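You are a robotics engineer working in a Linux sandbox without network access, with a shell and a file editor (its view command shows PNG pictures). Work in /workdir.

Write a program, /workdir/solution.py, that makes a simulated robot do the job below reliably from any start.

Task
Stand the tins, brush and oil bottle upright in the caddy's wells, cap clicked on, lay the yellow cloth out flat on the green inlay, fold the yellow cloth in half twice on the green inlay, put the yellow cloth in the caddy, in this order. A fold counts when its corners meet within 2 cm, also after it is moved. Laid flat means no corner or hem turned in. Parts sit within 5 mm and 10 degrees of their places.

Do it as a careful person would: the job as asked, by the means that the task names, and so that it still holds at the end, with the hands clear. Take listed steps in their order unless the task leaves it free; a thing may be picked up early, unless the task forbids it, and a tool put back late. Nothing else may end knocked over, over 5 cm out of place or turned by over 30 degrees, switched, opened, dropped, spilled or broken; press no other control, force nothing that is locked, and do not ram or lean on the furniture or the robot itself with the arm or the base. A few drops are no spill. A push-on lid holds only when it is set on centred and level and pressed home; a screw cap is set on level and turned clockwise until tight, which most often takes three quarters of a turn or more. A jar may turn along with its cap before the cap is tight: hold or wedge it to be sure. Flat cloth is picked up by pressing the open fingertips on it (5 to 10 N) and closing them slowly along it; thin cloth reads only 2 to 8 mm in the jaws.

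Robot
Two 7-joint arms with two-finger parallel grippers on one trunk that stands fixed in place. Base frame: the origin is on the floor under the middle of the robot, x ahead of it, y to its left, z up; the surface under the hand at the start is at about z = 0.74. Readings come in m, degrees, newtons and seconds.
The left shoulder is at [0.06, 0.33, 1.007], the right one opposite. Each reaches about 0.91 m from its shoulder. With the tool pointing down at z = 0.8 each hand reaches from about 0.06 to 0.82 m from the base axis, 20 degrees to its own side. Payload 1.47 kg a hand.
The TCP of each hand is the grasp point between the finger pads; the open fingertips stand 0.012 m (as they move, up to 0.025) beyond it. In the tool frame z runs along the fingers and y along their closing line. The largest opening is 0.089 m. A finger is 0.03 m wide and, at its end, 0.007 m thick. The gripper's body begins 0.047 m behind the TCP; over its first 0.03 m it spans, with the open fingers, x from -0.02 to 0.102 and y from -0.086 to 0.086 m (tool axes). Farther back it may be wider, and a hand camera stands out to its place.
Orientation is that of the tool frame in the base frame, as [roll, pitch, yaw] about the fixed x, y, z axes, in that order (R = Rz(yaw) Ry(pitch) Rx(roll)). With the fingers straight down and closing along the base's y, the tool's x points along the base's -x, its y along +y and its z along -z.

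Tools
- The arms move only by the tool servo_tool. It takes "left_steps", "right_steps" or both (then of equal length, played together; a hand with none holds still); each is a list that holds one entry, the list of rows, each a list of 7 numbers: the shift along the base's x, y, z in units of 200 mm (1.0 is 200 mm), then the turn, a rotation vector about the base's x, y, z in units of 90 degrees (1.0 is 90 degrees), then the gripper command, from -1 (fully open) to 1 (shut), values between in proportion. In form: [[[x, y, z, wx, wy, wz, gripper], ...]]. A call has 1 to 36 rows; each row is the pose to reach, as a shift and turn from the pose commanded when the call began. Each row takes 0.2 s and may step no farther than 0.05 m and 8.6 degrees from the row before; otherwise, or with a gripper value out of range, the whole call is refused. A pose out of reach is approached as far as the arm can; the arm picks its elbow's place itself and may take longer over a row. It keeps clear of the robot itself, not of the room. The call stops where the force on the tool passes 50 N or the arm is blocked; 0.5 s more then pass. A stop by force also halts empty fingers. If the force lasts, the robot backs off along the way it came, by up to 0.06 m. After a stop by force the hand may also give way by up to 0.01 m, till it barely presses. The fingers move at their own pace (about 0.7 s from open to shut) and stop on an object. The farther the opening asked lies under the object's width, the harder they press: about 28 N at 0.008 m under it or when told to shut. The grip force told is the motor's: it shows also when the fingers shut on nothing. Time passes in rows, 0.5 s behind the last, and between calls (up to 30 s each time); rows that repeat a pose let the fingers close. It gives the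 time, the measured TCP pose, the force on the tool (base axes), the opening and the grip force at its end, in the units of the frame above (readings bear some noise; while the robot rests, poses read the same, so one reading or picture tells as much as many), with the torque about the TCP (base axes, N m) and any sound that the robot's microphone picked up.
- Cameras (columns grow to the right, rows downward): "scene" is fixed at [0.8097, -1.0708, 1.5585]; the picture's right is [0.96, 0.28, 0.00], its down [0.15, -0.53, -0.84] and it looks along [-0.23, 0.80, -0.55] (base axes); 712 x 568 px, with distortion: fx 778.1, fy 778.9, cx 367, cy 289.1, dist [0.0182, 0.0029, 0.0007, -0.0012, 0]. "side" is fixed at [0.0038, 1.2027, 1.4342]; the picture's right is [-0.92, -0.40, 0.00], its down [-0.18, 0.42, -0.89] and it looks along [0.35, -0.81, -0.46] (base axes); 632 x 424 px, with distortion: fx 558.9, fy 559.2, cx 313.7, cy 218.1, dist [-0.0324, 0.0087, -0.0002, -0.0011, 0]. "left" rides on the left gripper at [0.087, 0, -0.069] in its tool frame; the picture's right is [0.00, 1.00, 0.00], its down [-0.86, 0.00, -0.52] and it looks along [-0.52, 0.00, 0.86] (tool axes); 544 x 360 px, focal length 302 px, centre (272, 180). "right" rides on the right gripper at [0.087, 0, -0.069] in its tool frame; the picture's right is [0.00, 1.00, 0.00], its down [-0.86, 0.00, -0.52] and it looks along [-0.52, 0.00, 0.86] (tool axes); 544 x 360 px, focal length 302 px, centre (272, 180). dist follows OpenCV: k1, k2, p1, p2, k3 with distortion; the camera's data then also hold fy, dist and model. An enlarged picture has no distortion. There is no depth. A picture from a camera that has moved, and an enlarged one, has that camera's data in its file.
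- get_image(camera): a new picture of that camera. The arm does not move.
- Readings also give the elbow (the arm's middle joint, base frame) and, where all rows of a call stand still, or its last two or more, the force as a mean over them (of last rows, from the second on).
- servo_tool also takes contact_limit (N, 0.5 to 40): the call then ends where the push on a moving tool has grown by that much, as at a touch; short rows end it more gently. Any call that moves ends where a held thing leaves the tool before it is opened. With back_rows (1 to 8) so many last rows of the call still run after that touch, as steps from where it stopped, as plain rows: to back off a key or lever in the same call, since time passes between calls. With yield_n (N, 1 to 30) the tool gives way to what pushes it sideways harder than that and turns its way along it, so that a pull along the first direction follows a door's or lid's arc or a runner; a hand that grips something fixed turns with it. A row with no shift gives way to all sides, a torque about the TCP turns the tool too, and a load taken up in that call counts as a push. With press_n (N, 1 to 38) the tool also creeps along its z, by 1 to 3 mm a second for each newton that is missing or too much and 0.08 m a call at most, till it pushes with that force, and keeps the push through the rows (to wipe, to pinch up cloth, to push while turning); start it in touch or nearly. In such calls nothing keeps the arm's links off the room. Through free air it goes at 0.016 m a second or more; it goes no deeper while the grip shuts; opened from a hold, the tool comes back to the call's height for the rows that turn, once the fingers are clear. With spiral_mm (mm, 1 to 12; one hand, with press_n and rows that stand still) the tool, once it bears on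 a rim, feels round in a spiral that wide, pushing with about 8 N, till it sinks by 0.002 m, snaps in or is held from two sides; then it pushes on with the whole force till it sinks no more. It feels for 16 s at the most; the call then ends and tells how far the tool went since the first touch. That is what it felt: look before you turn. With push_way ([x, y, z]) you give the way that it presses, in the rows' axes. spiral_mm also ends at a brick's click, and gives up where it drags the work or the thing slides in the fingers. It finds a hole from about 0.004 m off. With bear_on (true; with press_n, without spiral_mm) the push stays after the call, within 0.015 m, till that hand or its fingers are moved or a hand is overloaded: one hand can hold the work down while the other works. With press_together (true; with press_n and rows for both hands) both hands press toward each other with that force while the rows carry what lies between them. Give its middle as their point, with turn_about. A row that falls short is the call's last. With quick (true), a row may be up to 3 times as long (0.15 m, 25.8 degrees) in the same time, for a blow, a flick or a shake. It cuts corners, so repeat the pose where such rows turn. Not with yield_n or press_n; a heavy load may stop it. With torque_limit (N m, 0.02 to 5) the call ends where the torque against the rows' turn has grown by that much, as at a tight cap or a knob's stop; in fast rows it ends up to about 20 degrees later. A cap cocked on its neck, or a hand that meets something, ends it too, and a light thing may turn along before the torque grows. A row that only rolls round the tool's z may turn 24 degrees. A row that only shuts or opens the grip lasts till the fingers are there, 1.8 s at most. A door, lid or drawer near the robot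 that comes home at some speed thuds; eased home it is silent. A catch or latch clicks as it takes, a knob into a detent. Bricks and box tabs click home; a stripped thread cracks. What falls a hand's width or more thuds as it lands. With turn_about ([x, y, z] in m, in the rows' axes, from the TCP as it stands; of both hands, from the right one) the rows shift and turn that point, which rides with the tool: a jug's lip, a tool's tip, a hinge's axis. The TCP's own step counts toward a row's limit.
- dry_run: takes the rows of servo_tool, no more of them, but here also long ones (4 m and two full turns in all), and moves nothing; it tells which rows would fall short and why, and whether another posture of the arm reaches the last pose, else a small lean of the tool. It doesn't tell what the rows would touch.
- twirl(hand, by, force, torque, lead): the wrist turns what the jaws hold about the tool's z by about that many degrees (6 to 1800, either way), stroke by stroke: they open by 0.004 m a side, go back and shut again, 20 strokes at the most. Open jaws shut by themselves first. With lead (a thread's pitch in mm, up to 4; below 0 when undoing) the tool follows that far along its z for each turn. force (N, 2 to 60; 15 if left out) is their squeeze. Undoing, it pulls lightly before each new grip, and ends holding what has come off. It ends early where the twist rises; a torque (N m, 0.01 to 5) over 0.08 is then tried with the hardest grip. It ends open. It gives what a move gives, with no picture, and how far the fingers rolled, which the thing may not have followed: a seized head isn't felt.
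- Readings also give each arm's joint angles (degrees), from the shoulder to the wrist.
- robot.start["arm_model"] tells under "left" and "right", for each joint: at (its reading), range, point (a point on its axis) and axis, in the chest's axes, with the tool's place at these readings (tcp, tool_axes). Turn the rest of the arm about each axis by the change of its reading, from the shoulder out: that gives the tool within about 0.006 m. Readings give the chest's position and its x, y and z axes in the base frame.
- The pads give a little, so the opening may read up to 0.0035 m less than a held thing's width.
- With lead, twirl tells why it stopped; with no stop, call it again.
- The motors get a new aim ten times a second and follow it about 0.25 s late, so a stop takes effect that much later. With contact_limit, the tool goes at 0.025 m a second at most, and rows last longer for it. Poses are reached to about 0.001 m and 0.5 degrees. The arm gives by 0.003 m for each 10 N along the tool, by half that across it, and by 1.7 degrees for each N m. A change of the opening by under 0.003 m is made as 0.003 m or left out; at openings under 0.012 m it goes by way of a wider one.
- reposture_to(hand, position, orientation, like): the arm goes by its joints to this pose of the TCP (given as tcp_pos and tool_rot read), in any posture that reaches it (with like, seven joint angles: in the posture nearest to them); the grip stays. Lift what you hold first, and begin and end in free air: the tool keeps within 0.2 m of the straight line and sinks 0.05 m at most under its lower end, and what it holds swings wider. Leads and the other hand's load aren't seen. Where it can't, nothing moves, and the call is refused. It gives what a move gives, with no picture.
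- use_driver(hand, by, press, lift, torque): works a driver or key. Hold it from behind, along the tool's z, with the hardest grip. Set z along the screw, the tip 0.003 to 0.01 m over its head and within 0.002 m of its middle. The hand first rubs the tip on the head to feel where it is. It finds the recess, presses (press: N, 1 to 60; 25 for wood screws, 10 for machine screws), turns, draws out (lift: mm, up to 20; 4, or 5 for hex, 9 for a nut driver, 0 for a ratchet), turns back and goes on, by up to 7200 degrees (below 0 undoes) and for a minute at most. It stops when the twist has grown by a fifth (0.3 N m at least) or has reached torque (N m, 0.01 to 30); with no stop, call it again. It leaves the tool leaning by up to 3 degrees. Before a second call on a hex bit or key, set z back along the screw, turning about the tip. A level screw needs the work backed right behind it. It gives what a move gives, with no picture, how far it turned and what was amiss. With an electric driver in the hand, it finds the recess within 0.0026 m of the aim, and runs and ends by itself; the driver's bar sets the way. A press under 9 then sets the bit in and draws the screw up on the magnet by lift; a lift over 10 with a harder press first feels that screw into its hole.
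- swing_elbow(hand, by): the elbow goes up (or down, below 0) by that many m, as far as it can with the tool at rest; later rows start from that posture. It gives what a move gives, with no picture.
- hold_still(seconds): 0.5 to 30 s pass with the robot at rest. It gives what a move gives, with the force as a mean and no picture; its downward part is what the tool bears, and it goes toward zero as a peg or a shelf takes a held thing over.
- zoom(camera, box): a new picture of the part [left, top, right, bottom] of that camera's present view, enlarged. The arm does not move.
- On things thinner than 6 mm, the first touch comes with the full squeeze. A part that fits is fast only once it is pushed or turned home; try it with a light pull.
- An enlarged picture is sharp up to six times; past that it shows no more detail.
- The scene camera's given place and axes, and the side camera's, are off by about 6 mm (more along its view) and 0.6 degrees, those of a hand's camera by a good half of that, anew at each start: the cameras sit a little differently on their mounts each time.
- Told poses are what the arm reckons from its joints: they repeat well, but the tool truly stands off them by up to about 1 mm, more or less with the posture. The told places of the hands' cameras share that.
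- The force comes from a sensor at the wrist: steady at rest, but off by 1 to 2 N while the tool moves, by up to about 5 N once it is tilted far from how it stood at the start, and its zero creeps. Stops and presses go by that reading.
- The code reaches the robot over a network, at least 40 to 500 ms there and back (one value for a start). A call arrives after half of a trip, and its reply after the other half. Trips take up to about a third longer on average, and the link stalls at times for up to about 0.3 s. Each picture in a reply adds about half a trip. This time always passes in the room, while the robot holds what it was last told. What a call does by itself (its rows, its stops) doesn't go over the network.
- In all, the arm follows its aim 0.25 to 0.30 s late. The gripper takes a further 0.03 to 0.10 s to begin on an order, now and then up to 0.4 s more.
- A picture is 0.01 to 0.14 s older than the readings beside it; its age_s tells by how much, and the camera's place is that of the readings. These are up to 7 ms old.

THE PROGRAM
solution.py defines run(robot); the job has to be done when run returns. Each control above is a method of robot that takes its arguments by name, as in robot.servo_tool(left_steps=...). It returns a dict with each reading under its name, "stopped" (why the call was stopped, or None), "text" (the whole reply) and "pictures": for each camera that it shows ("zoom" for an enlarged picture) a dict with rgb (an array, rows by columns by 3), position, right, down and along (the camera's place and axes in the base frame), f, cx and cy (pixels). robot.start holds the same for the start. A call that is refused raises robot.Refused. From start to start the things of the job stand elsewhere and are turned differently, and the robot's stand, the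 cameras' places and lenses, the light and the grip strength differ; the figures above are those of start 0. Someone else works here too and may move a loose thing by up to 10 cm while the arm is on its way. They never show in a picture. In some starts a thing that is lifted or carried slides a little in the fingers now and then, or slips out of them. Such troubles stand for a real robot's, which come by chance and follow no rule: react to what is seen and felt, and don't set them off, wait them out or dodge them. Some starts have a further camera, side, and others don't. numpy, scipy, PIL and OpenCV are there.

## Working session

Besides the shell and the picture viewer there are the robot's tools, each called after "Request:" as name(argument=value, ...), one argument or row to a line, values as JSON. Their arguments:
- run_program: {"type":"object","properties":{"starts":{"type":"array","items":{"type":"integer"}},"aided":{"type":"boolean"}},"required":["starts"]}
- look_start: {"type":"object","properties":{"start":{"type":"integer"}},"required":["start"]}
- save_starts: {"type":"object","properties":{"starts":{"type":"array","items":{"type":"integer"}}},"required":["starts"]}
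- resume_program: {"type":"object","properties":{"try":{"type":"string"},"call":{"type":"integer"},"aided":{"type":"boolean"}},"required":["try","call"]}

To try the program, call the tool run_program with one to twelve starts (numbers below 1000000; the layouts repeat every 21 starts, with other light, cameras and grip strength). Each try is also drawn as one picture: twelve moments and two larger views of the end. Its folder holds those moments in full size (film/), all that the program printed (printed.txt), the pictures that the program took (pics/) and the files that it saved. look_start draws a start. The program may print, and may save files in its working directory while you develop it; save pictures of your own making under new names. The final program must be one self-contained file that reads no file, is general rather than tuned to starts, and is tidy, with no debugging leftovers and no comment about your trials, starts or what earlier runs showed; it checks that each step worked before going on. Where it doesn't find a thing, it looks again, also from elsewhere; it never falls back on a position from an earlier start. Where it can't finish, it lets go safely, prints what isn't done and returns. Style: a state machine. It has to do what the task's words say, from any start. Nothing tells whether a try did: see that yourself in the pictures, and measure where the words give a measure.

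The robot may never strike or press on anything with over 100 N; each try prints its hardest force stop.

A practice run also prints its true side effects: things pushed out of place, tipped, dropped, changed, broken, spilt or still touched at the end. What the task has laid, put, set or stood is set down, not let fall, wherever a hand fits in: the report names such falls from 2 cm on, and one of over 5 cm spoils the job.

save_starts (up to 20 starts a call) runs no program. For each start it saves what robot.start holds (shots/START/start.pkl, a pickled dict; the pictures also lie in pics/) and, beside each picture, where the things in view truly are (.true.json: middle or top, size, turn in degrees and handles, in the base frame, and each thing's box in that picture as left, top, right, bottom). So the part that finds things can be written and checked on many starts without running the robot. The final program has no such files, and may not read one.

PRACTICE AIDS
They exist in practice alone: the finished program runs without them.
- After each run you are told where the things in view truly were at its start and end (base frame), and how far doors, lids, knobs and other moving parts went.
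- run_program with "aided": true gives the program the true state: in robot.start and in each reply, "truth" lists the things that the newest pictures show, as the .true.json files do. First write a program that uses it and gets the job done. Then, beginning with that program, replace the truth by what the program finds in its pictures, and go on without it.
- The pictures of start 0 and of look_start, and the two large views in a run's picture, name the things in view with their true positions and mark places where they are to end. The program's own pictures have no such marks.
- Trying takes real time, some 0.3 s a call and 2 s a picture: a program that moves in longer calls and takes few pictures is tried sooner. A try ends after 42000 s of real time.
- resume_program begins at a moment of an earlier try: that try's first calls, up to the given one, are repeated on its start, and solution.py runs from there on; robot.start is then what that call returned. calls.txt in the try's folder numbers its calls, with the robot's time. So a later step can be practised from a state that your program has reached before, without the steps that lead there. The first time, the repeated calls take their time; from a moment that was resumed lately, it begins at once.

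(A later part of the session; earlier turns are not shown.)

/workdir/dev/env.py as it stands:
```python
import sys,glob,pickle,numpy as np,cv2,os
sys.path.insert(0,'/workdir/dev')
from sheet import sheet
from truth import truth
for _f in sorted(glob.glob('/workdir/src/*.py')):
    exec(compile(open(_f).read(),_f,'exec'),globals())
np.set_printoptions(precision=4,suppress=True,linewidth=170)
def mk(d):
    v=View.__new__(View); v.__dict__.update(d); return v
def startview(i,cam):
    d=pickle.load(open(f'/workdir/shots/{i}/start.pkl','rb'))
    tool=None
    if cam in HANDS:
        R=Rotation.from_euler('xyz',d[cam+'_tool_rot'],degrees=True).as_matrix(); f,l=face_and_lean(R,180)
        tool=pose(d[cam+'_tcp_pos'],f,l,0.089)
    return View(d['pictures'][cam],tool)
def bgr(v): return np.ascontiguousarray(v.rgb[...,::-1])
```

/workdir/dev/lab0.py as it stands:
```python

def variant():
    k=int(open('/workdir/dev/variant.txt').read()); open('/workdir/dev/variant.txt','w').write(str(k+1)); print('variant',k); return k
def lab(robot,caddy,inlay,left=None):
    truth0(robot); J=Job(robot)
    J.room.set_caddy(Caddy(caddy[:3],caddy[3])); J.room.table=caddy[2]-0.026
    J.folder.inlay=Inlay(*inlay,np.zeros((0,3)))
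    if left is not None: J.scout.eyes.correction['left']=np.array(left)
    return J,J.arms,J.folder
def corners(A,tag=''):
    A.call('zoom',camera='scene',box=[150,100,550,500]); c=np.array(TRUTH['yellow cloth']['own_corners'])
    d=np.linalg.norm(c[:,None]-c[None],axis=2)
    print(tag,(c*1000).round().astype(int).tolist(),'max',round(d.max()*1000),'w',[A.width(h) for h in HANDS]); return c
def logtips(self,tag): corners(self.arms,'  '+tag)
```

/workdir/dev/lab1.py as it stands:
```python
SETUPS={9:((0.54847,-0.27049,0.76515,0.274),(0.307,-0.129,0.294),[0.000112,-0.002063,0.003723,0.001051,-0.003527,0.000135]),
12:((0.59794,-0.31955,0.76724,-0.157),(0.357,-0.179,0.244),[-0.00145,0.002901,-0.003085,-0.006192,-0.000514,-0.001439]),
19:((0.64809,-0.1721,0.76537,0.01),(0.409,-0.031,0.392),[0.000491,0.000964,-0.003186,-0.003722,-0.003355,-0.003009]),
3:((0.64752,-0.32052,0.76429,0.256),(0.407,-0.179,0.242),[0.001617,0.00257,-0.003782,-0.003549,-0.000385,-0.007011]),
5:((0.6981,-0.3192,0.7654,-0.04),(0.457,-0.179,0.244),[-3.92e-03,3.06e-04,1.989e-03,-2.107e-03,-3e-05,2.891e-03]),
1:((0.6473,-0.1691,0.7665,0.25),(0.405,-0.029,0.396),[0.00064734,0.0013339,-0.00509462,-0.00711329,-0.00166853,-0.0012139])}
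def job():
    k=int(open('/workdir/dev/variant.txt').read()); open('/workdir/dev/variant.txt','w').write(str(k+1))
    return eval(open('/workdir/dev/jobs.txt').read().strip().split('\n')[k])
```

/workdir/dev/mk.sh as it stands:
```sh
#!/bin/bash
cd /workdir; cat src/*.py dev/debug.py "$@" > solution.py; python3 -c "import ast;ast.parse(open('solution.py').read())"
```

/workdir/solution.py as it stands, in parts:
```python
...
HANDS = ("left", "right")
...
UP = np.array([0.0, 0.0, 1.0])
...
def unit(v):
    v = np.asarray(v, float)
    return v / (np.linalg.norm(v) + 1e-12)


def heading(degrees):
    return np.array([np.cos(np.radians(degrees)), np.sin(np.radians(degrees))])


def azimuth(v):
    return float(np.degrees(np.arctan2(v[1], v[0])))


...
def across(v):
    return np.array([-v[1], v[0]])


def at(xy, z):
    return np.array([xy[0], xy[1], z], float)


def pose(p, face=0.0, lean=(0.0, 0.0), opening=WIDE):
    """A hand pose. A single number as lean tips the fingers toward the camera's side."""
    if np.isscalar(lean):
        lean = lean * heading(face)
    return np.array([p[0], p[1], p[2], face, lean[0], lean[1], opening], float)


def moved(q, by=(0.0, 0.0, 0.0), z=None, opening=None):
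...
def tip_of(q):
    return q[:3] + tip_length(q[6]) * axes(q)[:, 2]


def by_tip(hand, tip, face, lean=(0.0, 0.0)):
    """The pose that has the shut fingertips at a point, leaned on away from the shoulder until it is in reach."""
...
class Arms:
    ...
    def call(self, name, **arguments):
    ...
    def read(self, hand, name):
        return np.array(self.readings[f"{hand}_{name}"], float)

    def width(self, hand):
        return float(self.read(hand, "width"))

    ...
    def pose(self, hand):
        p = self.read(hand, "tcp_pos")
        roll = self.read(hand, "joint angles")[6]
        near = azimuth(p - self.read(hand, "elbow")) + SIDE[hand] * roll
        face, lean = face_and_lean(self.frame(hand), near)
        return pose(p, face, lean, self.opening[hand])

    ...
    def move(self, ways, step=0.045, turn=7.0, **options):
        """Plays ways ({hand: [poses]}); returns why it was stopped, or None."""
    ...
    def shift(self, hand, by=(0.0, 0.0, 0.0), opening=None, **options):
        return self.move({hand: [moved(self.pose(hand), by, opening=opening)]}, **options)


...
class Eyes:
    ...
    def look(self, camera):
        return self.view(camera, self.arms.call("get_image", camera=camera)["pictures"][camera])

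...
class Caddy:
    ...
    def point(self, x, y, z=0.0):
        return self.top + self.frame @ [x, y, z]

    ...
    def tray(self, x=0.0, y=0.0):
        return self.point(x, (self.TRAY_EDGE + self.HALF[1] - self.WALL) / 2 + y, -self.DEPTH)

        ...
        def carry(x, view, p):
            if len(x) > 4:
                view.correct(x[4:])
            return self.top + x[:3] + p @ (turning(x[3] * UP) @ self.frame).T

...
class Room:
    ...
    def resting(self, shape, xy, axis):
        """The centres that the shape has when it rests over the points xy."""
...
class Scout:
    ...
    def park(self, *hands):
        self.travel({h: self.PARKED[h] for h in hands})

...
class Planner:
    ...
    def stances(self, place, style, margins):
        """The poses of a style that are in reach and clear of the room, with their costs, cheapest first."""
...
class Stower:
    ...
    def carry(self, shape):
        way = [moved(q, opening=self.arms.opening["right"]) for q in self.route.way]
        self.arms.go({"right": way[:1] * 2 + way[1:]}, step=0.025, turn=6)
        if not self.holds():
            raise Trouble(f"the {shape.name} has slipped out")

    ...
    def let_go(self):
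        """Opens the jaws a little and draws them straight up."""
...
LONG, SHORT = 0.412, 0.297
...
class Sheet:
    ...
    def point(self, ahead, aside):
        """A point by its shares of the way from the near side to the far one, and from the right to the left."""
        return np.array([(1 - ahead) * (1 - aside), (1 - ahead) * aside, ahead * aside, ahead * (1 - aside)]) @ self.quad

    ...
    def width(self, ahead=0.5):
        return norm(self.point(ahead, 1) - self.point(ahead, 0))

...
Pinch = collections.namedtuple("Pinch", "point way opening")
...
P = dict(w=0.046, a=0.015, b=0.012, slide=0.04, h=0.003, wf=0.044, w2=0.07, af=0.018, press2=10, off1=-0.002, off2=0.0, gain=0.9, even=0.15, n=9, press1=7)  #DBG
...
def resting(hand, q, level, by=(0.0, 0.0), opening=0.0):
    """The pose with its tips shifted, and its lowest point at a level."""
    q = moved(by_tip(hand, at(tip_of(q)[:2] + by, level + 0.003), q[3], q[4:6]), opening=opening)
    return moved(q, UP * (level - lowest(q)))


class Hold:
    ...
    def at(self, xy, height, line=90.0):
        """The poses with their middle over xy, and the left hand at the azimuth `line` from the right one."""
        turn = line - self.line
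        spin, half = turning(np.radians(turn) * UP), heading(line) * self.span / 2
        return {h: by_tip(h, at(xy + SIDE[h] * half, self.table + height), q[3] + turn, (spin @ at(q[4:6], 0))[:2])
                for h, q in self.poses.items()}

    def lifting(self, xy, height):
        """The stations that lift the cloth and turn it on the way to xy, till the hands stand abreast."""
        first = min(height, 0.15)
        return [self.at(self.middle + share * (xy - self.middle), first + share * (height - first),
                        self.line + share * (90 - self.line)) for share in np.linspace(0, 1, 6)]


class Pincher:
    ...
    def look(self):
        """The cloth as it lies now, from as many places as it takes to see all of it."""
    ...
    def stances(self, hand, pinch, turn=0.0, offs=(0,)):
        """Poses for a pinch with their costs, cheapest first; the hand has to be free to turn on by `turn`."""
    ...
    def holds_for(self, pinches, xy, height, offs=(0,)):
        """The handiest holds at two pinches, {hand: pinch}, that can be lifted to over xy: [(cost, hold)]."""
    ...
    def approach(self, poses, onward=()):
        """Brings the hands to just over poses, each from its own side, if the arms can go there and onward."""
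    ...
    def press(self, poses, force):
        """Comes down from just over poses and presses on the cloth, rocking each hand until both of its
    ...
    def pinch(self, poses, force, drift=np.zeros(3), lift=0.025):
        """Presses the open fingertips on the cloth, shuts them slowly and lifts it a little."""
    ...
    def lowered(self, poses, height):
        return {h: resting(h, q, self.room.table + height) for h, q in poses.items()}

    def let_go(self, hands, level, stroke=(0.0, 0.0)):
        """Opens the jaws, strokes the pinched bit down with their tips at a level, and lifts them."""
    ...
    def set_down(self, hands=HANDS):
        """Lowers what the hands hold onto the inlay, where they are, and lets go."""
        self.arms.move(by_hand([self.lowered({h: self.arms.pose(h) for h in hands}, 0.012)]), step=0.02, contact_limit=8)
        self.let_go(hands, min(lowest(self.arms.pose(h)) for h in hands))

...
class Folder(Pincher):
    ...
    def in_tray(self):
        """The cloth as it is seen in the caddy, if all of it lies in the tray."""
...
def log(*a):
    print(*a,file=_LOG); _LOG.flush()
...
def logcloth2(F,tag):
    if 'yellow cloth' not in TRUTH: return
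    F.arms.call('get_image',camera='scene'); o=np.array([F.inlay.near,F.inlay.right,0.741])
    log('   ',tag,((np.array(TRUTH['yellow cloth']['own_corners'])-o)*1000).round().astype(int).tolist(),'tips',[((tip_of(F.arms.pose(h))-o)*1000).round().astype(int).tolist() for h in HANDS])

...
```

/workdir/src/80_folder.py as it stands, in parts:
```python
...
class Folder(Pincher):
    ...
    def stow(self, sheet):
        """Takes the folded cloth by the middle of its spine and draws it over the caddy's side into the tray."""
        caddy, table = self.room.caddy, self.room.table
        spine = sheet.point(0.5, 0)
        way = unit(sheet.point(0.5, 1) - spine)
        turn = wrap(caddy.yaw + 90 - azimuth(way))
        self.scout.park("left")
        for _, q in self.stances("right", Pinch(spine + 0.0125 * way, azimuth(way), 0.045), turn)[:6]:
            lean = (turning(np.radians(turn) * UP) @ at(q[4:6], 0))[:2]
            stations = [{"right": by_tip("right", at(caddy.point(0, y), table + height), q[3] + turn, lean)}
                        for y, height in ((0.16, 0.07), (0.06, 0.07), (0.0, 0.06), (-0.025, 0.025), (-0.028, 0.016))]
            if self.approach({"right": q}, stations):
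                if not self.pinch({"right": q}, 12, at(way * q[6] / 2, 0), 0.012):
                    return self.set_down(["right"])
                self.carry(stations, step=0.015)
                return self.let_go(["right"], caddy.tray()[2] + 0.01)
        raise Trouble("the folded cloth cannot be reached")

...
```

```bash
cd /workdir; cat dev/lg.py; for r in 040_start12 041_start9; do echo == $r; grep -E "SHEET|pinched|hung|straight|PINCH|SQUARE|JOB" runs/$r/log.txt | cut -c1-260; grep -n "" runs/$r/calls.txt | tail -62 | cut -c1-60 | awk '{printf "%s | ", $0} END {print ""}' | cut -c1-1800; done
```

```text
import sys,re,glob,numpy as np
def S(x): return str(np.round(x).astype(int).tolist()).replace(' ','')
def spread(c): return round(np.linalg.norm(c[:,None]-c[None],axis=2).max())
def state(c):
    D=np.linalg.norm(c[:,None]-c[None],axis=2)
    if D.max()>420:
        row=c[1,:2]-c[0,:2]+c[2,:2]-c[3,:2]; row=row/np.linalg.norm(row); row*=np.sign(row[1]); l=(c[2,:2]+c[3,:2]-c[0,:2]-c[1,:2])/2; l*=np.sign(l[0])
        return f'flat {S(c)} du {l@row:.0f}'
    if D.max()>120: return f'{S(c[0])}{S(c[1])} pairs {S(c[3]-c[0])} {S(c[2]-c[1])}'
    return f'{S(c.mean(0))} {S(c-c.mean(0))} MAX {spread(c)}'
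for pat in sys.argv[1:]:
  for d in sorted(glob.glob('/workdir/runs/'+pat)):
    for l in open(d+'/log.txt').read().split('\n'):
        t=l.split()
        if not t: continue
        if t[0]=='JOB': print(d[14:],l[4:].replace("'",'').replace(' ',''))
        if t[0]=='SHEET' and ' c ' in l:
            c=np.array(eval(re.search(r' c (.*) pairs',l).group(1)))
            print(' ',t[1],t[3],''.join(t[4:10]),state(c))
        if t[0] in('pinched','hung','straight','laid'):
            c=np.array(eval(l.split(t[0])[1].split('tips')[0])); m=np.array(eval(l.split('tips')[1]))[:,:2].astype(float)
            if t[0]=='pinched':
                u=m[0]-m[1]; u/=np.linalg.norm(u); n=np.array([u[1],-u[0]]); e=c[:,:2]-m[1]
                print('    pinched n',S(e@n),'u',S(e@u))
            else: print('   ',t[0],state(c))
        if t[0] in ('TROUBLE','tray','SQUARE','REL'): print('   ',l.strip()[:100])
        if t[0]=='PINCH': print('   ',l.split('[[')[0].strip())
== 040_start12
JOB {'s': 12, 'do': 'qq12'}
   SHEET k0 area 1.008 L [412, 413] W [300, 295] short [-1, -1, -2, -2, 1, 1, 2, 3, -1, 2] over [-9, -58, -59] | open 0.99 c [[424, 60, 2], [427, 351, 0], [11, 363, 5], [13, 69, 9]] pairs [411, 416, 291, 294, 512, 501]
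SQUARE -4.5 0.0096 [-1.4, 3.9]
   SHEET k1 area 1.012 L [412, 414] W [299, 297] short [-1, -2, -1, -1, 0, 0, 1, 1, -1, 2] over [-10, -55, -58] | open 1.0 c [[424, 56, 2], [430, 351, 0], [15, 364, 5], [12, 70, 9]] pairs [412, 415, 295, 294, 512, 504]
SQUARE -1.5 skip
   SHEET k2 area 1.011 L [412, 414] W [299, 297] short [0, -2, -1, -1, 0, 0, 1, 1, 0, 2] over [-10, -54, -58] | open 1.0 c [[424, 56, 2], [430, 351, 0], [15, 364, 5], [12, 70, 9]] pairs [412, 415, 295, 294, 512, 504]
   PINCH 7 [0.0024, 0.0024] [[-91.204, -0.0, -0.0, 0.044], [88.796, 0.0, 0.0, 0.044]]
    pinched [[405, 58, 2], [412, 350, 0], [35, 365, 6], [30, 71, 9]] tips [[223, 343, 23], [218, 80, 24]]
   SHEET k3 area 0.523 L [210, 212] W [300, 301] short  over [-23, -47, -71] | open 0.51 c [[30, 47, 0], [31, 345, 1], [25, 349, 6], [28, 57, 14]] pairs [17, 9, 298, 292, 302, 288]
   PINCH 10 [0.0032, 0.0038] [[-0.134, -12.0, 0.028, 0.07], [-0.134, 6.0, -0.014, 0.07]]
    pinched [[29, 84, 0], [18, 306, 2], [13, 309, 6], [29, 94, 14]] tips [[208, 200, 25], [51, 199, 28]]
    hung [[-88, 191, 33], [-106, 177, 46], [-111, 177, 45], [-74, 192, 46]] tips [[-90, 369, 160], [-91, 210, 160]]
    straight [[27, 190, 0], [31, 172, 3], [30, 169, 10], [41, 188, 0]] tips [[139, 370, 20], [138, 210, 20]]
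   SHEET k4 area 0.288 L [209, 230] W [155, 168] short  over [-124, -9, -235] | open 0.28 c [[151, 168, 0], [130, 161, 1], [123, 157, 8], [148, 151, 0]] pairs [17, 11, 22, 27, 31, 21]
170:170 319.7 s servo_tool | 171:171 320.7 s servo_tool | 172:172 325.1 s servo_tool | 173:173 326.1 s servo_tool | 174:174 326.2 s get_image | 175:175 328.0 s servo_tool | 176:176 328.1 s get_image | 177:177 330.8 s servo_tool | 178:178 332.5 s servo_tool | 179:179 332.7 s get_image | 180:180 334.4 s servo_tool | 181:181 334.6 s get_image | 182:182 335.2 s dry_run | 183:183 340.7 s servo_tool | 184:184 341.8 s servo_tool | 185:185 342.9 s servo_tool | 186:186 344.4 s servo_tool | 187:187 345.9 s servo_tool | 188:188 347.4 s servo_tool | 189:189 348.9 s servo_tool | 190:190 350.4 s servo_tool | 191:191 359.6 s servo_tool | 192:192 360.9 s servo_tool | 193:193 362.0 s servo_tool | 194:194 362.2 s get_image | 195:195 369.0 s servo_tool | 196:196 373.1 s servo_tool | 197:197 374.2 s servo_tool | 198:198 375.9 s servo_tool | 199:199 381.3 s servo_tool | 200:200 382.2 s servo_tool | 201:201 382.4 s get_image | 202:202 384.1 s servo_tool | 203:203 384.3 s get_image | 204:204 385.3 s dry_run | 205:205 389.7 s servo_tool | 206:206 390.9 s servo_tool | 207:207 393.1 s servo_tool | 208:208 394.6 s servo_tool | 209:209 396.1 s servo_tool | 210:210 397.6 s servo_tool | 211:211 399.1 s servo_tool | 212:212 401.2 s servo_tool | 213:213 402.7 s servo_tool | 214:214 404.2 s servo_tool | 215:215 413.9 s servo_tool | 216:216 415.2 s servo_tool | 217:217 416.4 s servo_tool | 218:218 416.5 s get_image | 219:219 422.6 s servo_tool | 220:220 424.1 s servo_tool | 221:221 424.3 s get_image | 222:222 426.6 s servo_tool | 223:223 429.9 s servo_tool | 224:224 430.1 s get_image | 225:225 436.8 s servo_tool | 226:226 437.9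 s servo_tool | 227:227 439.7 s servo_tool | 228:228 443.6 s servo_tool | 229:229 445.3 s servo_tool | 230:230 445.5 s get_image | 231:231 446.0 s zoom | 
== 041_start9
JOB {'s': 9, 'do': 'qq12'}
   SHEET k0 area 1.002 L [414, 416] W [293, 294] short [-3, -4, 3, 3, 3, 3, 2, 4, -2, 2] over [-29, -45, -56] | open 1.0 c [[43, 369, 0], [30, 74, 0], [433, 46, 10], [458, 336, 0]] pairs [416, 404, 295, 291, 506, 502]
SQUARE -7.6 0.0124 [-0.8, 3.2]
   SHEET k1 area 1.009 L [417, 415] W [295, 296] short [-4, -3, 2, 2, 1, 1, 1, 2, -2, 4] over [-29, -44, -55] | open 1.0 c [[48, 369, 0], [30, 74, 0], [437, 45, 10], [464, 336, 0]] pairs [417, 408, 296, 292, 506, 507]
SQUARE -3.1 0.0083 [-0.9, 2.7]
   SHEET k2 area 1.009 L [416, 414] W [295, 296] short [-4, -3, 2, 2, 1, 1, 1, 2, 0, 3] over [-30, -44, -54] | open 1.0 c [[51, 371, 0], [31, 76, 0], [439, 45, 10], [466, 337, 0]] pairs [416, 409, 296, 293, 507, 507]
   PINCH 7 [0.0024, 0.0024] [[-93.856, -0.0, -0.0, 0.044], [86.144, 0.0, 0.0, 0.044]]
    pinched [[70, 369, 0], [50, 75, 0], [422, 49, 10], [446, 339, 0]] tips [[255, 339, 24], [238, 79, 24]]
   SHEET k3 area 0.515 L [209, 209] W [298, 301] short  over [-22, -45, -73] | open 0.5 c [[23, 343, 1], [28, 48, 1], [29, 44, 0], [26, 341, 0]] pairs [4, 4, 295, 297, 299, 293]
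   PINCH 10 [0.0048, 0.0039] [[1.408, -11.996, -0.295, 0.07], [1.408, 5.998, 0.147, 0.07]]
    pinched [[22, 304, 2], [32, 79, 2], [33, 72, 0], [24, 303, 0]] tips [[205, 198, 27], [50, 194, 27]]
    hung [[-106, 189, 44], [-89, 189, 39], [-103, 199, 23], [-107, 194, 44]] tips [[-90, 369, 158], [-90, 211, 159]]
    straight [[26, 185, 6], [39, 184, 0], [20, 190, 2], [30, 187, 4]] tips [[139, 368, 18], [138, 212, 18]]
   SHEET k4 area 0.268 L [211, 212] W [156, 151] short  over [-134, -14, -248] | open 0.26 c [[134, 165, 7], [134, 152, 0], [139, 171, 3], [137, 164, 5]] pairs [4, 20, 15, 8, 9, 13]
110:110 213.2 s servo_tool | 111:111 214.4 s servo_tool | 112:112 215.3 s servo_tool | 113:113 216.9 s servo_tool | 114:114 218.4 s servo_tool | 115:115 219.4 s servo_tool | 116:116 223.9 s servo_tool | 117:117 224.9 s servo_tool | 118:118 225.1 s get_image | 119:119 226.8 s servo_tool | 120:120 227.0 s get_image | 121:121 230.3 s servo_tool | 122:122 230.5 s get_image | 123:123 231.4 s dry_run | 124:124 237.6 s servo_tool | 125:125 238.7 s servo_tool | 126:126 240.4 s servo_tool | 127:127 241.9 s servo_tool | 128:128 243.5 s servo_tool | 129:129 245.1 s servo_tool | 130:130 246.6 s servo_tool | 131:131 248.1 s servo_tool | 132:132 249.7 s servo_tool | 133:133 251.2 s servo_tool | 134:134 260.2 s servo_tool | 135:135 261.5 s servo_tool | 136:136 262.7 s servo_tool | 137:137 262.9 s get_image | 138:138 269.8 s servo_tool | 139:139 274.1 s servo_tool | 140:140 275.3 s servo_tool | 141:141 277.1 s servo_tool | 142:142 282.5 s servo_tool | 143:143 283.4 s servo_tool | 144:144 283.7 s get_image | 145:145 284.2 s zoom | 146:146 284.9 s dry_run | 147:147 288.7 s servo_tool | 148:148 290.0 s servo_tool | 149:149 291.5 s servo_tool | 150:150 293.1 s servo_tool | 151:151 294.6 s servo_tool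 | 152:152 296.2 s servo_tool | 153:153 297.8 s servo_tool | 154:154 299.3 s servo_tool | 155:155 304.5 s servo_tool | 156:156 305.8 s servo_tool | 157:157 307.1 s servo_tool | 158:158 307.3 s get_image | 159:159 313.4 s servo_tool | 160:160 315.0 s servo_tool | 161:161 315.2 s get_image | 162:162 317.2 s servo_tool | 163:163 321.4 s servo_tool | 164:164 321.6 s get_image | 165:165 328.3 s servo_tool | 166:166 329.4 s servo_tool | 167:167 331.2 s servo_tool | 168:168 335.1 s servo_tool | 169:169 336.1 s servo_tool | 170:170 336.2 s get_image | 171:171 336.8 s zoom | 
```

```bash
cd /workdir; cat src/55_scout.py; cat dev/m8.py dev/kv.py
```

```text
# ----------------------------------------------------------------------------
# Looking about with the hands' cameras
# ----------------------------------------------------------------------------

class Scout:
    PARKED = {"left": pose((0.36, 0.38, 1.08)), "right": pose((0.36, -0.38, 1.08))}
    LOOKOUTS = (((0.55, -0.27), 90), ((0.47, -0.2), 0), ((0.42, -0.33), -90),
                ((0.5, 0.0), 60), ((0.72, -0.3), 0), ((0.7, 0.0), 20))
    MOUNTING = (0.003, 0.003, 0.006, 0.006, 0.006, 0.006)

    def __init__(self, arms, eyes, room):
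        self.arms, self.eyes, self.room = arms, eyes, room

    def way_to(self, goals, height=0.11, via=None):
        """The stations that take one or both hands to poses, over the top of everything on the table."""
        def raised(q):
            return moved(q, UP * max(0, self.room.table + height - lowest(q)))

        starts = {h: self.arms.pose(h) for h in goals}
        stations = [{h: raised(poses[h]) for h in goals} for poses in (starts, via, goals) if poses]
        way = stations[:1] * 2 if any(stations[0][h][2] > starts[h][2] + 0.005 for h in goals) else []
        for a, b in zip(stations, stations[1:]):
            count = max(int(max(norm(b[h][:3] - a[h][:3]) / 0.13, norm(b[h][3:6] - a[h][3:6]) / 40)) + 1 for h in goals)
            way += [{h: drawn_in(h, raised(a[h] + (b[h] - a[h]) * k / count)) for h in goals} for k in range(1, count)]
            way += [b]
        if any(stations[-1][h][2] > goals[h][2] for h in goals):
            way += [stations[-1], goals]
        return way

    def travel(self, goals, height=0.11):
        self.arms.go(by_hand(self.way_to(goals, height)))

    def park(self, *hands):
        self.travel({h: self.PARKED[h] for h in hands})

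    def view_of(self, hand, target, distance, slants=(0, -15, -30), faces=range(-135, 136, 15)):
        """Goes to the handiest pose that looks at the target and takes a picture; None if there is none."""
        now, options = self.arms.pose(hand), []
        for (rank, slant), face in itertools.product(enumerate(slants), faces):
            q = viewing(target, distance, wrap(face), slant)
            q[2] += max(0, self.room.table + 0.105 - lowest(q))
            options.append((strain(hand, q) + rank + abs(q[3] - now[3]) / 400 + abs(q[3]) / 300, q))
        for _, q in sorted((o for o in options if o[0] < np.inf), key=lambda o: o[0])[:3]:
            try:
                self.travel({hand: q})
            except Trouble:
                continue
            return self.eyes.look(hand)
        return None

    def lookout(self, k):
        xy, face = self.LOOKOUTS[k]
        return self.view_of("right", at(xy, self.room.table), 0.48, (0,), (face, face / 2))

    def find_caddy(self):
        """Looks until the caddy shows; returns it with the picture."""
        for k in range(len(self.LOOKOUTS)):
            view = self.lookout(k)
            caddy = view and Caddy.find(view, self.room.table, self.room.stowed)
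            if caddy:
                return caddy, view
        raise Trouble("the caddy was not found")

    def measure_caddy(self):
        """Measures the caddy's place from several sides; the first time, also the table's height
        and the right camera's mounting error."""
        room = self.room
        caddy, first = self.find_caddy()
        views = [self.view_of("right", caddy.point(0, -0.07), 0.27, slants, faces)
                 for slants, faces in (((31, 15), (130, 110)), ((0,), (0,)), ((31, 15), (-130, -110)))]
        views = [first] + [view for view in views if view]
        known = "right" in self.eyes.correction
        spread = None if known else (0.014, 0.014, 0.008, 0.05) + self.MOUNTING
        caddy, share, correction = caddy.fit(views, 0.014, room.stowed, spread)
        log('   caddy', caddy.top, caddy.yaw, share, correction)  #DBG
        if share < 0.5 or len(views) < 3:
            raise Trouble("the views of the caddy do not agree")
        room.set_caddy(caddy)
        if not known:
            room.table = caddy.top[2] - caddy.HEIGHT
            self.adjust("right", correction, first)

    def calibrate_left(self):
        """Learns the left camera's mounting error from views of the caddy."""
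        caddy = self.room.caddy
        faces = outward("left", caddy.top) + np.array([0, -15, 15])
        views = [self.view_of("left", caddy.point(0, 0.03), distance, (-20, -30, -40, -50), faces)
                 for distance in (0.45, 0.3)]
        views = [view for view in views if view]
        if views:
            _, share, correction = caddy.fit(views, 0.014, self.room.stowed, (0.0002,) * 4 + self.MOUNTING)
            log('   left', len(views), share, correction)  #DBG
            if share > 0.3:
                return self.adjust("left", correction, views[0])
        raise Trouble("the left camera does not find the caddy where the right one did")

    def adjust(self, hand, correction, view):
        """Keeps a camera's mounting error, and the colour that it gives the table beside the caddy."""
        caddy = self.room.caddy
        beside = np.array([caddy.point(x, y, -caddy.HEIGHT) for x in (-0.2, -0.17, -0.145, 0.145, 0.17, 0.2)
                           for y in np.linspace(-0.12, 0.12, 13)])
        self.eyes.grey[hand] = np.median(view.sample(view.rgb, beside[view.sees(beside)]), axis=0)
        self.eyes.correction[hand] = correction

    def caddy_stands(self, view, least=0.45, slack=0.003):
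        """Whether the picture shows the caddy where it was measured."""
        caddy, share, _ = self.room.caddy.fit([view], 0.004, self.room.stowed)
        log('   caddy check', np.round((caddy.top - self.room.caddy.top) * 1000, 1), round(caddy.yaw - self.room.caddy.yaw, 2), round(share, 2))  #DBG
        return share > least and norm(caddy.top - self.room.caddy.top) < slack
def edge_on(F,tag):
    F.eyes.look('scene'); c=np.array(TRUTH['yellow cloth']['own_corners']).mean(0); F.scout.park('left')
    target=c+(0,-0.07,0)
    q=viewing(target,0.17,180,20); q=pose(target+(-0.03,0,0.085),170,-25); 
    for face,lean,off in ((150,-28,(-0.03,0.02,0.075)),):
        q=pose(target+off,face,lean); F.scout.travel({'right':q},0.03); v=F.eyes.look('right')
        z=F.eyes.zoom('right',v,np.array([c+(0,0.025,0.015),c+(0,-0.165,-0.005),c+(0.02,0,0.02),c+(-0.01,-0.16,0)]))
        im=np.ascontiguousarray(z.rgb[...,::-1])
        for p in TRUTH['yellow cloth']['own_corners']: cv2.circle(im,tuple(int(x) for x in z.project(np.array(p))),2,(255,0,255),1)
        cv2.imwrite(tag+'.png',np.hstack([v.rgb[...,::-1],cv2.resize(im,None,fx=360/im.shape[0],fy=360/im.shape[0])]))
        cv2.imwrite(tag+'z.png',im); log('REL',TRUTH['yellow cloth']['top_z'])
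def run(robot):
    v=job(); J,A,F=lab(robot,*SETUPS[v['s']]); edge_on(F,'edge')
"""kv.py RUNGLOB TAGREGEX cols cell : sheet of kept pictures"""
exec(open('/workdir/dev/env.py').read())
import re
def loadk(f):
    (vs,o),t=pickle.load(open(f,'rb')); return [mk(v) for v in vs],o,t
def render(f,cell=0.002,marks=True):
    vs,(x0,y0),t=loadk(f)
    if '_j_' in f:
        return cv2.resize(bgr(vs[0])[:,92:452],(int(0.5/cell),)*2,interpolation=cv2.INTER_AREA)
    if '_s_' in f:
        v=vs[0]; pts=np.array([[x0+x,y0+y,z] for x in (-0.1,0.45) for y in (-0.1,0.36) for z in (0.66,1.1)])
        u=v.project(pts); a=np.maximum(u.min(0).astype(int),0); b=u.max(0).astype(int)
        im=bgr(v)[a[1]:b[1],a[0]:b[0]]; s=0.5/cell/max(im.shape[:2])*1.0
        return cv2.resize(im,None,fx=s,fy=s,interpolation=cv2.INTER_AREA)
    plan=Plan((x0-0.02,y0-0.06),(x0+0.48,y0+0.44),cell)
    im=np.zeros((*plan.shape,3),np.uint8)
    for v in vs[::-1]:
        l,ok=plan.lay(v,0.742); im[ok]=l[ok][:,::-1]
    if t and marks:
        for k,c in enumerate(t['own_corners']):
            p=plan.index(vs[0].on_level(vs[0].project(c),0.742))
            cv2.circle(im,(int(p[1]),int(p[0])),3,(255,0,255) if k<2 else (255,255,0),1)
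    return np.ascontiguousarray(im[::-1,::-1])
if __name__=='__main__':
    F=[];L=[]
    for d in sorted(glob.glob(f'/workdir/runs/{sys.argv[1]}')):
        for f in sorted(glob.glob(d+'/k*.pkl')):
            if re.search(sys.argv[2],os.path.basename(f)):
                F.append(render(f,float(sys.argv[4]) if len(sys.argv)>4 else 0.002)); L.append(d.split('start')[-1]+':'+os.path.basename(f)[1:-4])
    sheet(F,int(sys.argv[3]) if len(sys.argv)>3 else 7,'/workdir/dev/a.png',1,L)
```

```bash
cd /workdir; cat > dev/m9.py <<'E'
def tilted(poses,leans,way):
    return {h:by_tip(h,tip_of(q),q[3],q[4:6]+leans[h]*heading(way)) for h,q in poses.items()}
def fold_second(self, sheet):
    near, far = sheet.point(0, 0.5), sheet.point(1, 0.5); inlay=self.inlay; line=unit(far-near); w=P['w2']; A=self.arms
    pinches = {"left": Pinch(far - P['afar'] * line, azimuth(across(line)), w), "right": Pinch(near + P['af'] * line, azimuth(across(line)), w)}
    hang=(SHORT-w)/2; x=self.room.caddy.tray()[0]
    y=inlay.right+0.29; before=np.array([inlay.near-0.09,y]); top=0.16
    hold=next(h for _,h in self.holds_for(pinches,before+(0.05,0),top) if self.approach(h.poses))
    self.pinch(hold.poses,P['press2']); logcloth2(self,'pinched')
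    self.carry([hold.at(hold.middle, top, hold.line)] + hold.lifting(before+(0.08,0), top)[1:],step=0.025)
    L={h:-15 for h in HANDS}
    self.carry([tilted(hold.at(before,top),L,0)]*2,step=0.025)
    self.carry([tilted(hold.at(before,0.05),L,0)]*2,step=0.025)
    over = inlay.near - 0.02 + hang
    self.carry([tilted(hold.at(np.array([inlay.near + 0.01, y]), 0.036),L,0), tilted(hold.at(np.array([over, y]), 0.025),L,0),tilted(hold.at(np.array([over+0.045, y]), 0.02),L,0)],step=0.02); logcloth2(self,'straight')
    R=0.165; centre=np.array([x-R,y-R]); E=dict(zip(HANDS,P['end']))
    way=[tilted(hold.at(centre+R*heading(a)+0.07*heading(a-90),0.02,a),{h:np.interp(a,(30,90),(E[h],-15)) for h in HANDS},a-90) for a in range(90,-1,-10)]
    self.carry(way+[self.lowered(way[-1],0.008)],step=0.02); logcloth2(self,'laid')
    self.let_go(HANDS,self.room.table+P['lev'],(0,-P['stroke']))
def pat(self,sheet):
    table=self.room.table; w=unit(sheet.point(0.5,1)-sheet.point(0.5,0))
    spots={'right':sheet.point(0.1,0)+P['pin']*w,'left':sheet.point(0.9,0)+P['pin']*w}
    ends={h:resting(h,by_tip(h,at(spots[h],table),180*0+(0 if h=='left' else 0)),table) for h in HANDS}
    ends={'right':ends['right']}
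    self.scout.park('left')
    assert self.approach(ends)
    self.press(ends,4); self.arms.move({h:[moved(self.arms.pose(h),0.04*UP)] for h in ends})
Folder.fold_second=fold_second
P.update(afar=0.018,end=(0,0),lev=0.012,stroke=0.02,pin=0.008)
def run(robot):
    v=job(); P.update(v); log('JOB',v)
    J,A,F=lab(robot,*SETUPS[v['s']]); pulls=list(v.get('pulls',[]))
    for step in v['do']:
        sheet=F.look()
        {'1':F.fold_first,'2':F.fold_second,'s':F.stow,'r':F.spread,'p':lambda s:pat(F,s)}[step](sheet)
    if step=='s': log('tray',F.in_tray() is not None)
    else: F.look()
E
cat > dev/jobs.txt <<'E'
dict(s=9,do='2',end=(-15,-45),afar=0.04)
dict(s=9,do='2p',end=(-15,-15),afar=0.04,lev=0.006,stroke=0.03)
dict(s=12,do='2',end=(-15,-45),afar=0.04)
E
echo 0 > dev/variant.txt; dev/mk.sh dev/lab0.py dev/lab1.py dev/m9.py; python -c "import ast;ast.parse(open('solution.py').read())"
```

```text
(no output)
```

Request:
resume_program(
  try="041_start9",
  call=143,
  aided=true,
)

```text
start 9: the program ran to its end; ended at 340 s after 31 calls; force stops 0; side effects: care brush on the floor; picture: runs/043_start9/film.png
truly, at the start (base frame, m): polish tin middle [0.358, -0.185, 0.762], turned -168.0 degrees; wax tin middle [0.33, -0.364, 0.762], turned 113.0 degrees; oil bottle middle [0.333, -0.301, 0.782], turned 73.0 degrees; dusting brush middle [0.463, -0.07, 0.748], turned 13.0 degrees; black bottle cap middle [0.326, -0.44, 0.749], turned 136.0 degrees; yellow cloth middle [0.486, 0.041, 0.757], its own corners [[0.405, 0.061, 0.741], [0.372, 0.008, 0.762], [0.581, -0.027, 0.741], [0.606, 0.154, 0.742]], 31% lying open; green inlay top [0.588, 0.227, 0.74], turned -90.0 degrees; caddy top [0.548, -0.238, 0.745], turned -90.0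 degrees; caddy middle [0.548, -0.27, 0.753], turned -90.0 degrees
truly, at the end (base frame, m): polish tin middle [0.358, -0.185, 0.762], turned -168.0 degrees; wax tin middle [0.33, -0.364, 0.762], turned 113.0 degrees; oil bottle middle [0.333, -0.301, 0.782], turned 73.0 degrees; dusting brush middle [0.47, -0.555, 0.008], turned -56.0 degrees; black bottle cap middle [0.326, -0.44, 0.749], turned 136.0 degrees; yellow cloth middle [0.555, -0.029, 0.744], its own corners [[0.458, 0.046, 0.747], [0.461, 0.039, 0.741], [0.46, 0.05, 0.744], [0.466, 0.049, 0.749]], 26% lying open; green inlay top [0.588, 0.227, 0.74], turned -90.0 degrees; caddy top [0.534, -0.271, 0.745], turned -82.0 degrees; caddy middle [0.539, -0.303, 0.753], turned -82.0 degrees
```

Request:
resume_program(
  try="041_start9",
  call=143,
  aided=true,
)

```text
start 9: the program ran to its end; ended at 354 s after 41 calls; force stops 0; side effects: none; picture: runs/044_start9/film.png
truly, at the start (base frame, m): polish tin middle [0.358, -0.185, 0.762], turned -168.0 degrees; wax tin middle [0.33, -0.364, 0.762], turned 113.0 degrees; oil bottle middle [0.333, -0.301, 0.782], turned 73.0 degrees; dusting brush middle [0.463, -0.07, 0.748], turned 13.0 degrees; black bottle cap middle [0.326, -0.44, 0.749], turned 136.0 degrees; yellow cloth middle [0.486, 0.041, 0.757], its own corners [[0.405, 0.061, 0.741], [0.372, 0.008, 0.762], [0.581, -0.027, 0.741], [0.606, 0.154, 0.742]], 31% lying open; green inlay top [0.588, 0.227, 0.74], turned -90.0 degrees; caddy top [0.548, -0.238, 0.745], turned -90.0 degrees; caddy middle [0.548, -0.27, 0.753], turned -90.0 degrees
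truly, at the end (base frame, m): polish tin middle [0.358, -0.185, 0.762], turned -168.0 degrees; wax tin middle [0.33, -0.364, 0.762], turned 113.0 degrees; oil bottle middle [0.333, -0.301, 0.782], turned 73.0 degrees; dusting brush middle [0.545, -0.433, 0.748], turned -85.0 degrees; black bottle cap middle [0.326, -0.44, 0.749], turned 136.0 degrees; yellow cloth middle [0.556, -0.036, 0.744], its own corners [[0.449, 0.026, 0.748], [0.454, 0.02, 0.741], [0.454, 0.027, 0.743], [0.456, 0.03, 0.75]], 27% lying open; green inlay top [0.588, 0.227, 0.74], turned -90.0 degrees; caddy top [0.548, -0.238, 0.745], turned -90.0 degrees; caddy middle [0.548, -0.27, 0.753], turned -90.0 degrees
```

Request:
resume_program(
  try="040_start12",
  call=201,
  aided=true,
)

```text
start 12: the program ran to its end; ended at 447 s after 34 calls; force stops 0; side effects: care brush on the floor; picture: runs/045_start12/film.png
truly, at the start (base frame, m): polish tin middle [0.385, -0.22, 0.762], turned 150.0 degrees; wax tin middle [0.411, -0.302, 0.762], turned 77.0 degrees; oil bottle middle [0.401, -0.422, 0.782], turned -117.0 degrees; dusting brush middle [0.476, -0.115, 0.748], turned -3.0 degrees; black bottle cap middle [0.35, -0.312, 0.749], turned 123.0 degrees; yellow cloth middle [0.622, -0.017, 0.757], its own corners [[0.582, 0.045, 0.741], [0.517, 0.008, 0.762], [0.657, -0.16, 0.742], [0.693, 0.071, 0.755]], 26% lying open; green inlay top [0.638, 0.177, 0.74], turned -90.0 degrees; caddy top [0.598, -0.288, 0.745], turned -90.0 degrees; caddy middle [0.598, -0.32, 0.753], turned -90.0 degrees
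truly, at the end (base frame, m): polish tin middle [0.385, -0.22, 0.762], turned 150.0 degrees; wax tin middle [0.411, -0.302, 0.762], turned 77.0 degrees; oil bottle middle [0.401, -0.422, 0.782], turned -117.0 degrees; dusting brush middle [0.656, -0.618, 0.008], turned 44.0 degrees; black bottle cap middle [0.35, -0.312, 0.749], turned 123.0 degrees; yellow cloth middle [0.609, -0.083, 0.745], its own corners [[0.522, -0.003, 0.743], [0.52, -0.003, 0.744], [0.511, -0.004, 0.752], [0.516, -0.013, 0.741]], 26% lying open; green inlay top [0.638, 0.177, 0.74], turned -90.0 degrees; caddy top [0.585, -0.32, 0.745], turned -82.0 degrees; caddy middle [0.589, -0.353, 0.753], turned -82.0 degrees
```

```bash
cd /workdir; python dev/lg.py '04[3-5]*'
```

```text
043_start9 {s:9,do:2,end:(-15,-45),afar:0.04}
  k0 0.513 L[209,208]W[297,300] [23,343,1][28,48,1] pairs [3,-2,-1] [1,-4,-1]
    PINCH 10 [0.0036, 0.0045]
    pinched n [-107,97,116,-111] u [-25,-27,-25,-18]
    straight [24,198,2] [[-3,-2,2],[9,0,-2],[-4,-2,0],[-3,5,2]] MAX 14
    laid [152,173,4] [[-4,0,2],[1,-7,-4],[-1,4,-2],[5,2,5]] MAX 13
  k1 0.266 L[210,213]W[154,152] [154,175,4] [[-3,0,2],[0,-7,-4],[-1,4,-1],[5,3,4]] MAX 14
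044_start9 {s:9,do:2p,end:(-15,-15),afar:0.04,lev:0.006,stroke:0.03}
  k0 0.513 L[209,209]W[297,300] [23,343,1][28,48,1] pairs [3,-2,-1] [1,-4,-1]
    PINCH 10 [0.0039, 0.0048]
    pinched n [-110,108,113,-110] u [-25,-23,-22,-21]
    straight [26,202,2] [[-5,-2,2],[7,-2,-2],[1,0,-2],[-4,4,2]] MAX 13
    laid [154,169,2] [[-1,6,3],[-1,-9,-2],[0,-2,-1],[3,4,1]] MAX 16
  k1 0.271 L[211,213]W[156,154] [146,155,4] [[-3,0,3],[0,-6,-4],[1,1,-2],[3,4,4]] MAX 13
  k2 0.270 L[211,213]W[156,154] [146,155,4] [[-4,0,2],[1,-6,-4],[1,1,-2],[3,4,4]] MAX 14
045_start12 {s:12,do:2,end:(-15,-45),afar:0.04}
  k0 0.522 L[210,212]W[301,300] [30,47,0][31,345,1] pairs [-2,10,14] [-6,4,5]
    PINCH 10 [0.0035, 0.0046]
    pinched n [113,-110,-113,103] u [-21,-17,-25,-22]
    straight [26,199,4] [[-2,4,-2],[-3,3,-1],[-4,-5,8],[8,-2,-4]] MAX 17
    laid [156,174,4] [[5,2,-2],[3,2,-1],[-7,2,6],[-1,-8,-4]] MAX 15
  k1 0.267 L[214,215]W[153,150] [160,173,4] [[5,3,-2],[3,3,-1],[-6,2,7],[-1,-7,-4]] MAX 15
```

```bash
cd /workdir; cat >> dev/m9.py <<'E'
def top_test(F,sheet,tests):
    A=F.arms
    for (ahead,aside,way,w,f) in tests:
        p=sheet.point(ahead,aside); F.scout.park('left')
        _,q=F.stances('right',Pinch(p,way,w))[0]
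        assert F.approach({'right':q})
        F.pinch({'right':q},f); w0=A.width('right')
        A.shift('right',0.06*UP); A.call('hold_still',seconds=0.5)
        F.eyes.look('scene'); c=np.array(TRUTH['yellow cloth']['own_corners'])
        log('REL',(ahead,aside,way,w,f),w0,A.width('right'),((c[:,2]-0.741)*1000).round().astype(int).tolist())
        F.set_down(['right'])
        sheet=F.look()
run0=run
def run(robot):
    k=int(open('/workdir/dev/variant.txt').read()); v=eval(open('/workdir/dev/jobs.txt').read().strip().split('\n')[k])
    if 'tests' not in v: return run0(robot)
    v=job(); P.update(v); log('JOB',v); J,A,F=lab(robot,*SETUPS[v['s']]); top_test(F,F.look(),v['tests'])
E
cat > dev/jobs.txt <<'E'
dict(s=9,tests=[(0.13,0.08,0,0.02,4),(0.13,0.92,0,0.03,4),(0.13,0.08,0,0.026,7),(0.15,0.92,0,0.04,3)])
dict(s=9,do='s')
E
sed -i 's/q}, 12, at(way/q}, 10, at(way/' src/80_folder.py
echo 0 > dev/variant.txt; dev/mk.sh dev/lab0.py dev/lab1.py dev/m9.py; python -c "import ast;ast.parse(open('solution.py').read())"; tail -22 runs/044_start9/calls.txt | tr '\n' '|'
```

```text
163 320.3 s servo_tool|164 320.5 s get_image|165 326.4 s servo_tool|166 328.8 s servo_tool|167 329.0 s get_image|168 330.4 s servo_tool|169 332.2 s servo_tool|170 335.9 s servo_tool|171 336.9 s servo_tool|172 337.1 s get_image|173 337.8 s zoom|174 340.9 s servo_tool|175 341.2 s dry_run|176 344.5 s servo_tool|177 345.6 s servo_tool|178 346.6 s servo_tool|179 348.2 s servo_tool|180 349.1 s servo_tool|181 352.3 s servo_tool|182 353.3 s servo_tool|183 353.5 s get_image|184 354.1 s zoom|
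```

Request:
resume_program(
  try="041_start9",
  call=143,
  aided=true,
)

```text
start 9: the program ran to its end; ended at 445 s after 83 calls; force stops 0; side effects: none; picture: runs/046_start9/film.png
truly, at the start (base frame, m): polish tin middle [0.358, -0.185, 0.762], turned -168.0 degrees; wax tin middle [0.33, -0.364, 0.762], turned 113.0 degrees; oil bottle middle [0.333, -0.301, 0.782], turned 73.0 degrees; dusting brush middle [0.463, -0.07, 0.748], turned 13.0 degrees; black bottle cap middle [0.326, -0.44, 0.749], turned 136.0 degrees; yellow cloth middle [0.486, 0.041, 0.757], its own corners [[0.405, 0.061, 0.741], [0.372, 0.008, 0.762], [0.581, -0.027, 0.741], [0.606, 0.154, 0.742]], 31% lying open; green inlay top [0.588, 0.227, 0.74], turned -90.0 degrees; caddy top [0.548, -0.238, 0.745], turned -90.0 degrees; caddy middle [0.548, -0.27, 0.753], turned -90.0 degrees
truly, at the end (base frame, m): polish tin middle [0.358, -0.185, 0.762], turned -168.0 degrees; wax tin middle [0.33, -0.364, 0.762], turned 113.0 degrees; oil bottle middle [0.333, -0.301, 0.782], turned 73.0 degrees; dusting brush middle [0.545, -0.433, 0.748], turned -85.0 degrees; black bottle cap middle [0.326, -0.44, 0.749], turned 136.0 degrees; yellow cloth middle [0.384, 0.067, 0.746], its own corners [[0.341, 0.205, 0.753], [0.286, -0.06, 0.742], [0.306, -0.077, 0.741], [0.335, 0.205, 0.749]], 42% lying open; green inlay top [0.588, 0.227, 0.74], turned -90.0 degrees; caddy top [0.548, -0.238, 0.745], turned -90.0 degrees; caddy middle [0.548, -0.27, 0.753], turned -90.0 degrees
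```

```bash
cd /workdir; python dev/lg.py '046*'
```

```text
046_start9 {s:9,tests:[(0.13,0.08,0,0.02,4),(0.13,0.92,0,0.03,4),(0.13,0.08,0,0.026,7),(0.15,0.92,0,0.04,3)]}
  k0 0.513 L[209,209]W[297,300] [23,343,1][28,48,1] pairs [3,-2,-1] [1,-4,-1]
    PINCH 4 [0.0]
    REL (0.13, 0.08, 0, 0.02, 4) 0.0 0.0 [1, 2, 0, 0]
  k1 0.512 L[207,209]W[297,301] [23,341,1][27,49,2] pairs [3,-1,-1] [1,-3,-2]
    PINCH 4 [0.0021]
    REL (0.13, 0.92, 0, 0.03, 4) 0.0021 0.0021 [75, 0, 0, 11]
  k2 0.471 L[209,181]W[294,297] [41,345,3][11,76,0] pairs [-17,-5,3] [16,-27,0]
    PINCH 7 [0.0039]
    REL (0.13, 0.08, 0, 0.026, 7) 0.0039 0.0039 [4, 72, 80, 6]
  k3 0.400 L[195,163]W[259,295] [27,321,4][-1,49,0] pairs [-18,-5,2] [39,-7,0]
    PINCH 3 [0.0045]
    REL (0.15, 0.92, 0, 0.04, 3) 0.0045 0.0045 [80, 1, 0, 68]
  k4 0.377 L[207,153]W[253,298] [34,334,12][-21,69,1] pairs [-6,0,-4] [20,-17,-1]
```

Request:
resume_program(
  try="044_start9",
  call=171,
  aided=true,
)

```text
start 9: the program crashed; ended at 344 s after 5 calls; force stops 0; side effects: none; picture: runs/047_start9/film.png
truly, at the start (base frame, m): polish tin middle [0.358, -0.185, 0.762], turned -168.0 degrees; wax tin middle [0.33, -0.364, 0.762], turned 113.0 degrees; oil bottle middle [0.333, -0.301, 0.782], turned 73.0 degrees; dusting brush middle [0.463, -0.07, 0.748], turned 13.0 degrees; black bottle cap middle [0.326, -0.44, 0.749], turned 136.0 degrees; yellow cloth middle [0.486, 0.041, 0.757], its own corners [[0.405, 0.061, 0.741], [0.372, 0.008, 0.762], [0.581, -0.027, 0.741], [0.606, 0.154, 0.742]], 31% lying open; green inlay top [0.588, 0.227, 0.74], turned -90.0 degrees; caddy top [0.548, -0.238, 0.745], turned -90.0 degrees; caddy middle [0.548, -0.27, 0.753], turned -90.0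 degrees
truly, at the end (base frame, m): polish tin middle [0.358, -0.185, 0.762], turned -168.0 degrees; wax tin middle [0.33, -0.364, 0.762], turned 113.0 degrees; oil bottle middle [0.333, -0.301, 0.782], turned 73.0 degrees; dusting brush middle [0.545, -0.433, 0.748], turned -85.0 degrees; black bottle cap middle [0.326, -0.44, 0.749], turned 136.0 degrees; yellow cloth middle [0.557, -0.036, 0.744], its own corners [[0.45, 0.026, 0.748], [0.453, 0.02, 0.741], [0.454, 0.027, 0.743], [0.456, 0.03, 0.749]], 27% lying open; green inlay top [0.588, 0.227, 0.74], turned -90.0 degrees; caddy top [0.548, -0.238, 0.745], turned -90.0 degrees; blue t-shirt middle [0.495, 0.382, 0.762], its own corners (two of the hem, then the upper outer ends) [[0.444, 0.359, 0.743], [0.499, 0.388, 0.742], [0.527, 0.32, 0.741], [0.451, 0.497, 0.741]], the middle of its top edge [0.54, 0.417, 0.742], 22% lying open; caddy middle [0.548, -0.27, 0.753], turned -90.0 degrees
Traceback (most recent call last):
  File "solution.py", line 2274, in run
    if 'tests' not in v: return run0(robot)
                                ~~~~^^^^^^^
  File "solution.py", line 2256, in run
    {'1':F.fold_first,'2':F.fold_second,'s':F.stow,'r':F.spread,'p':lambda s:pat(F,s)}[step](sheet)
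    ~~~~~~~~~~~~~~~~~~~~~~~~~~~~~~~~~~~~~~~~~~~~~~~~~~~~~~~~~~~~~~~~~~~~~~~~~~~~~~~~~~~~~~~~^^^^^^^
  File "solution.py", line 1963, in stow
    raise Trouble("the folded cloth cannot be reached")
<run_path>.Trouble: the folded cloth cannot be reached
```

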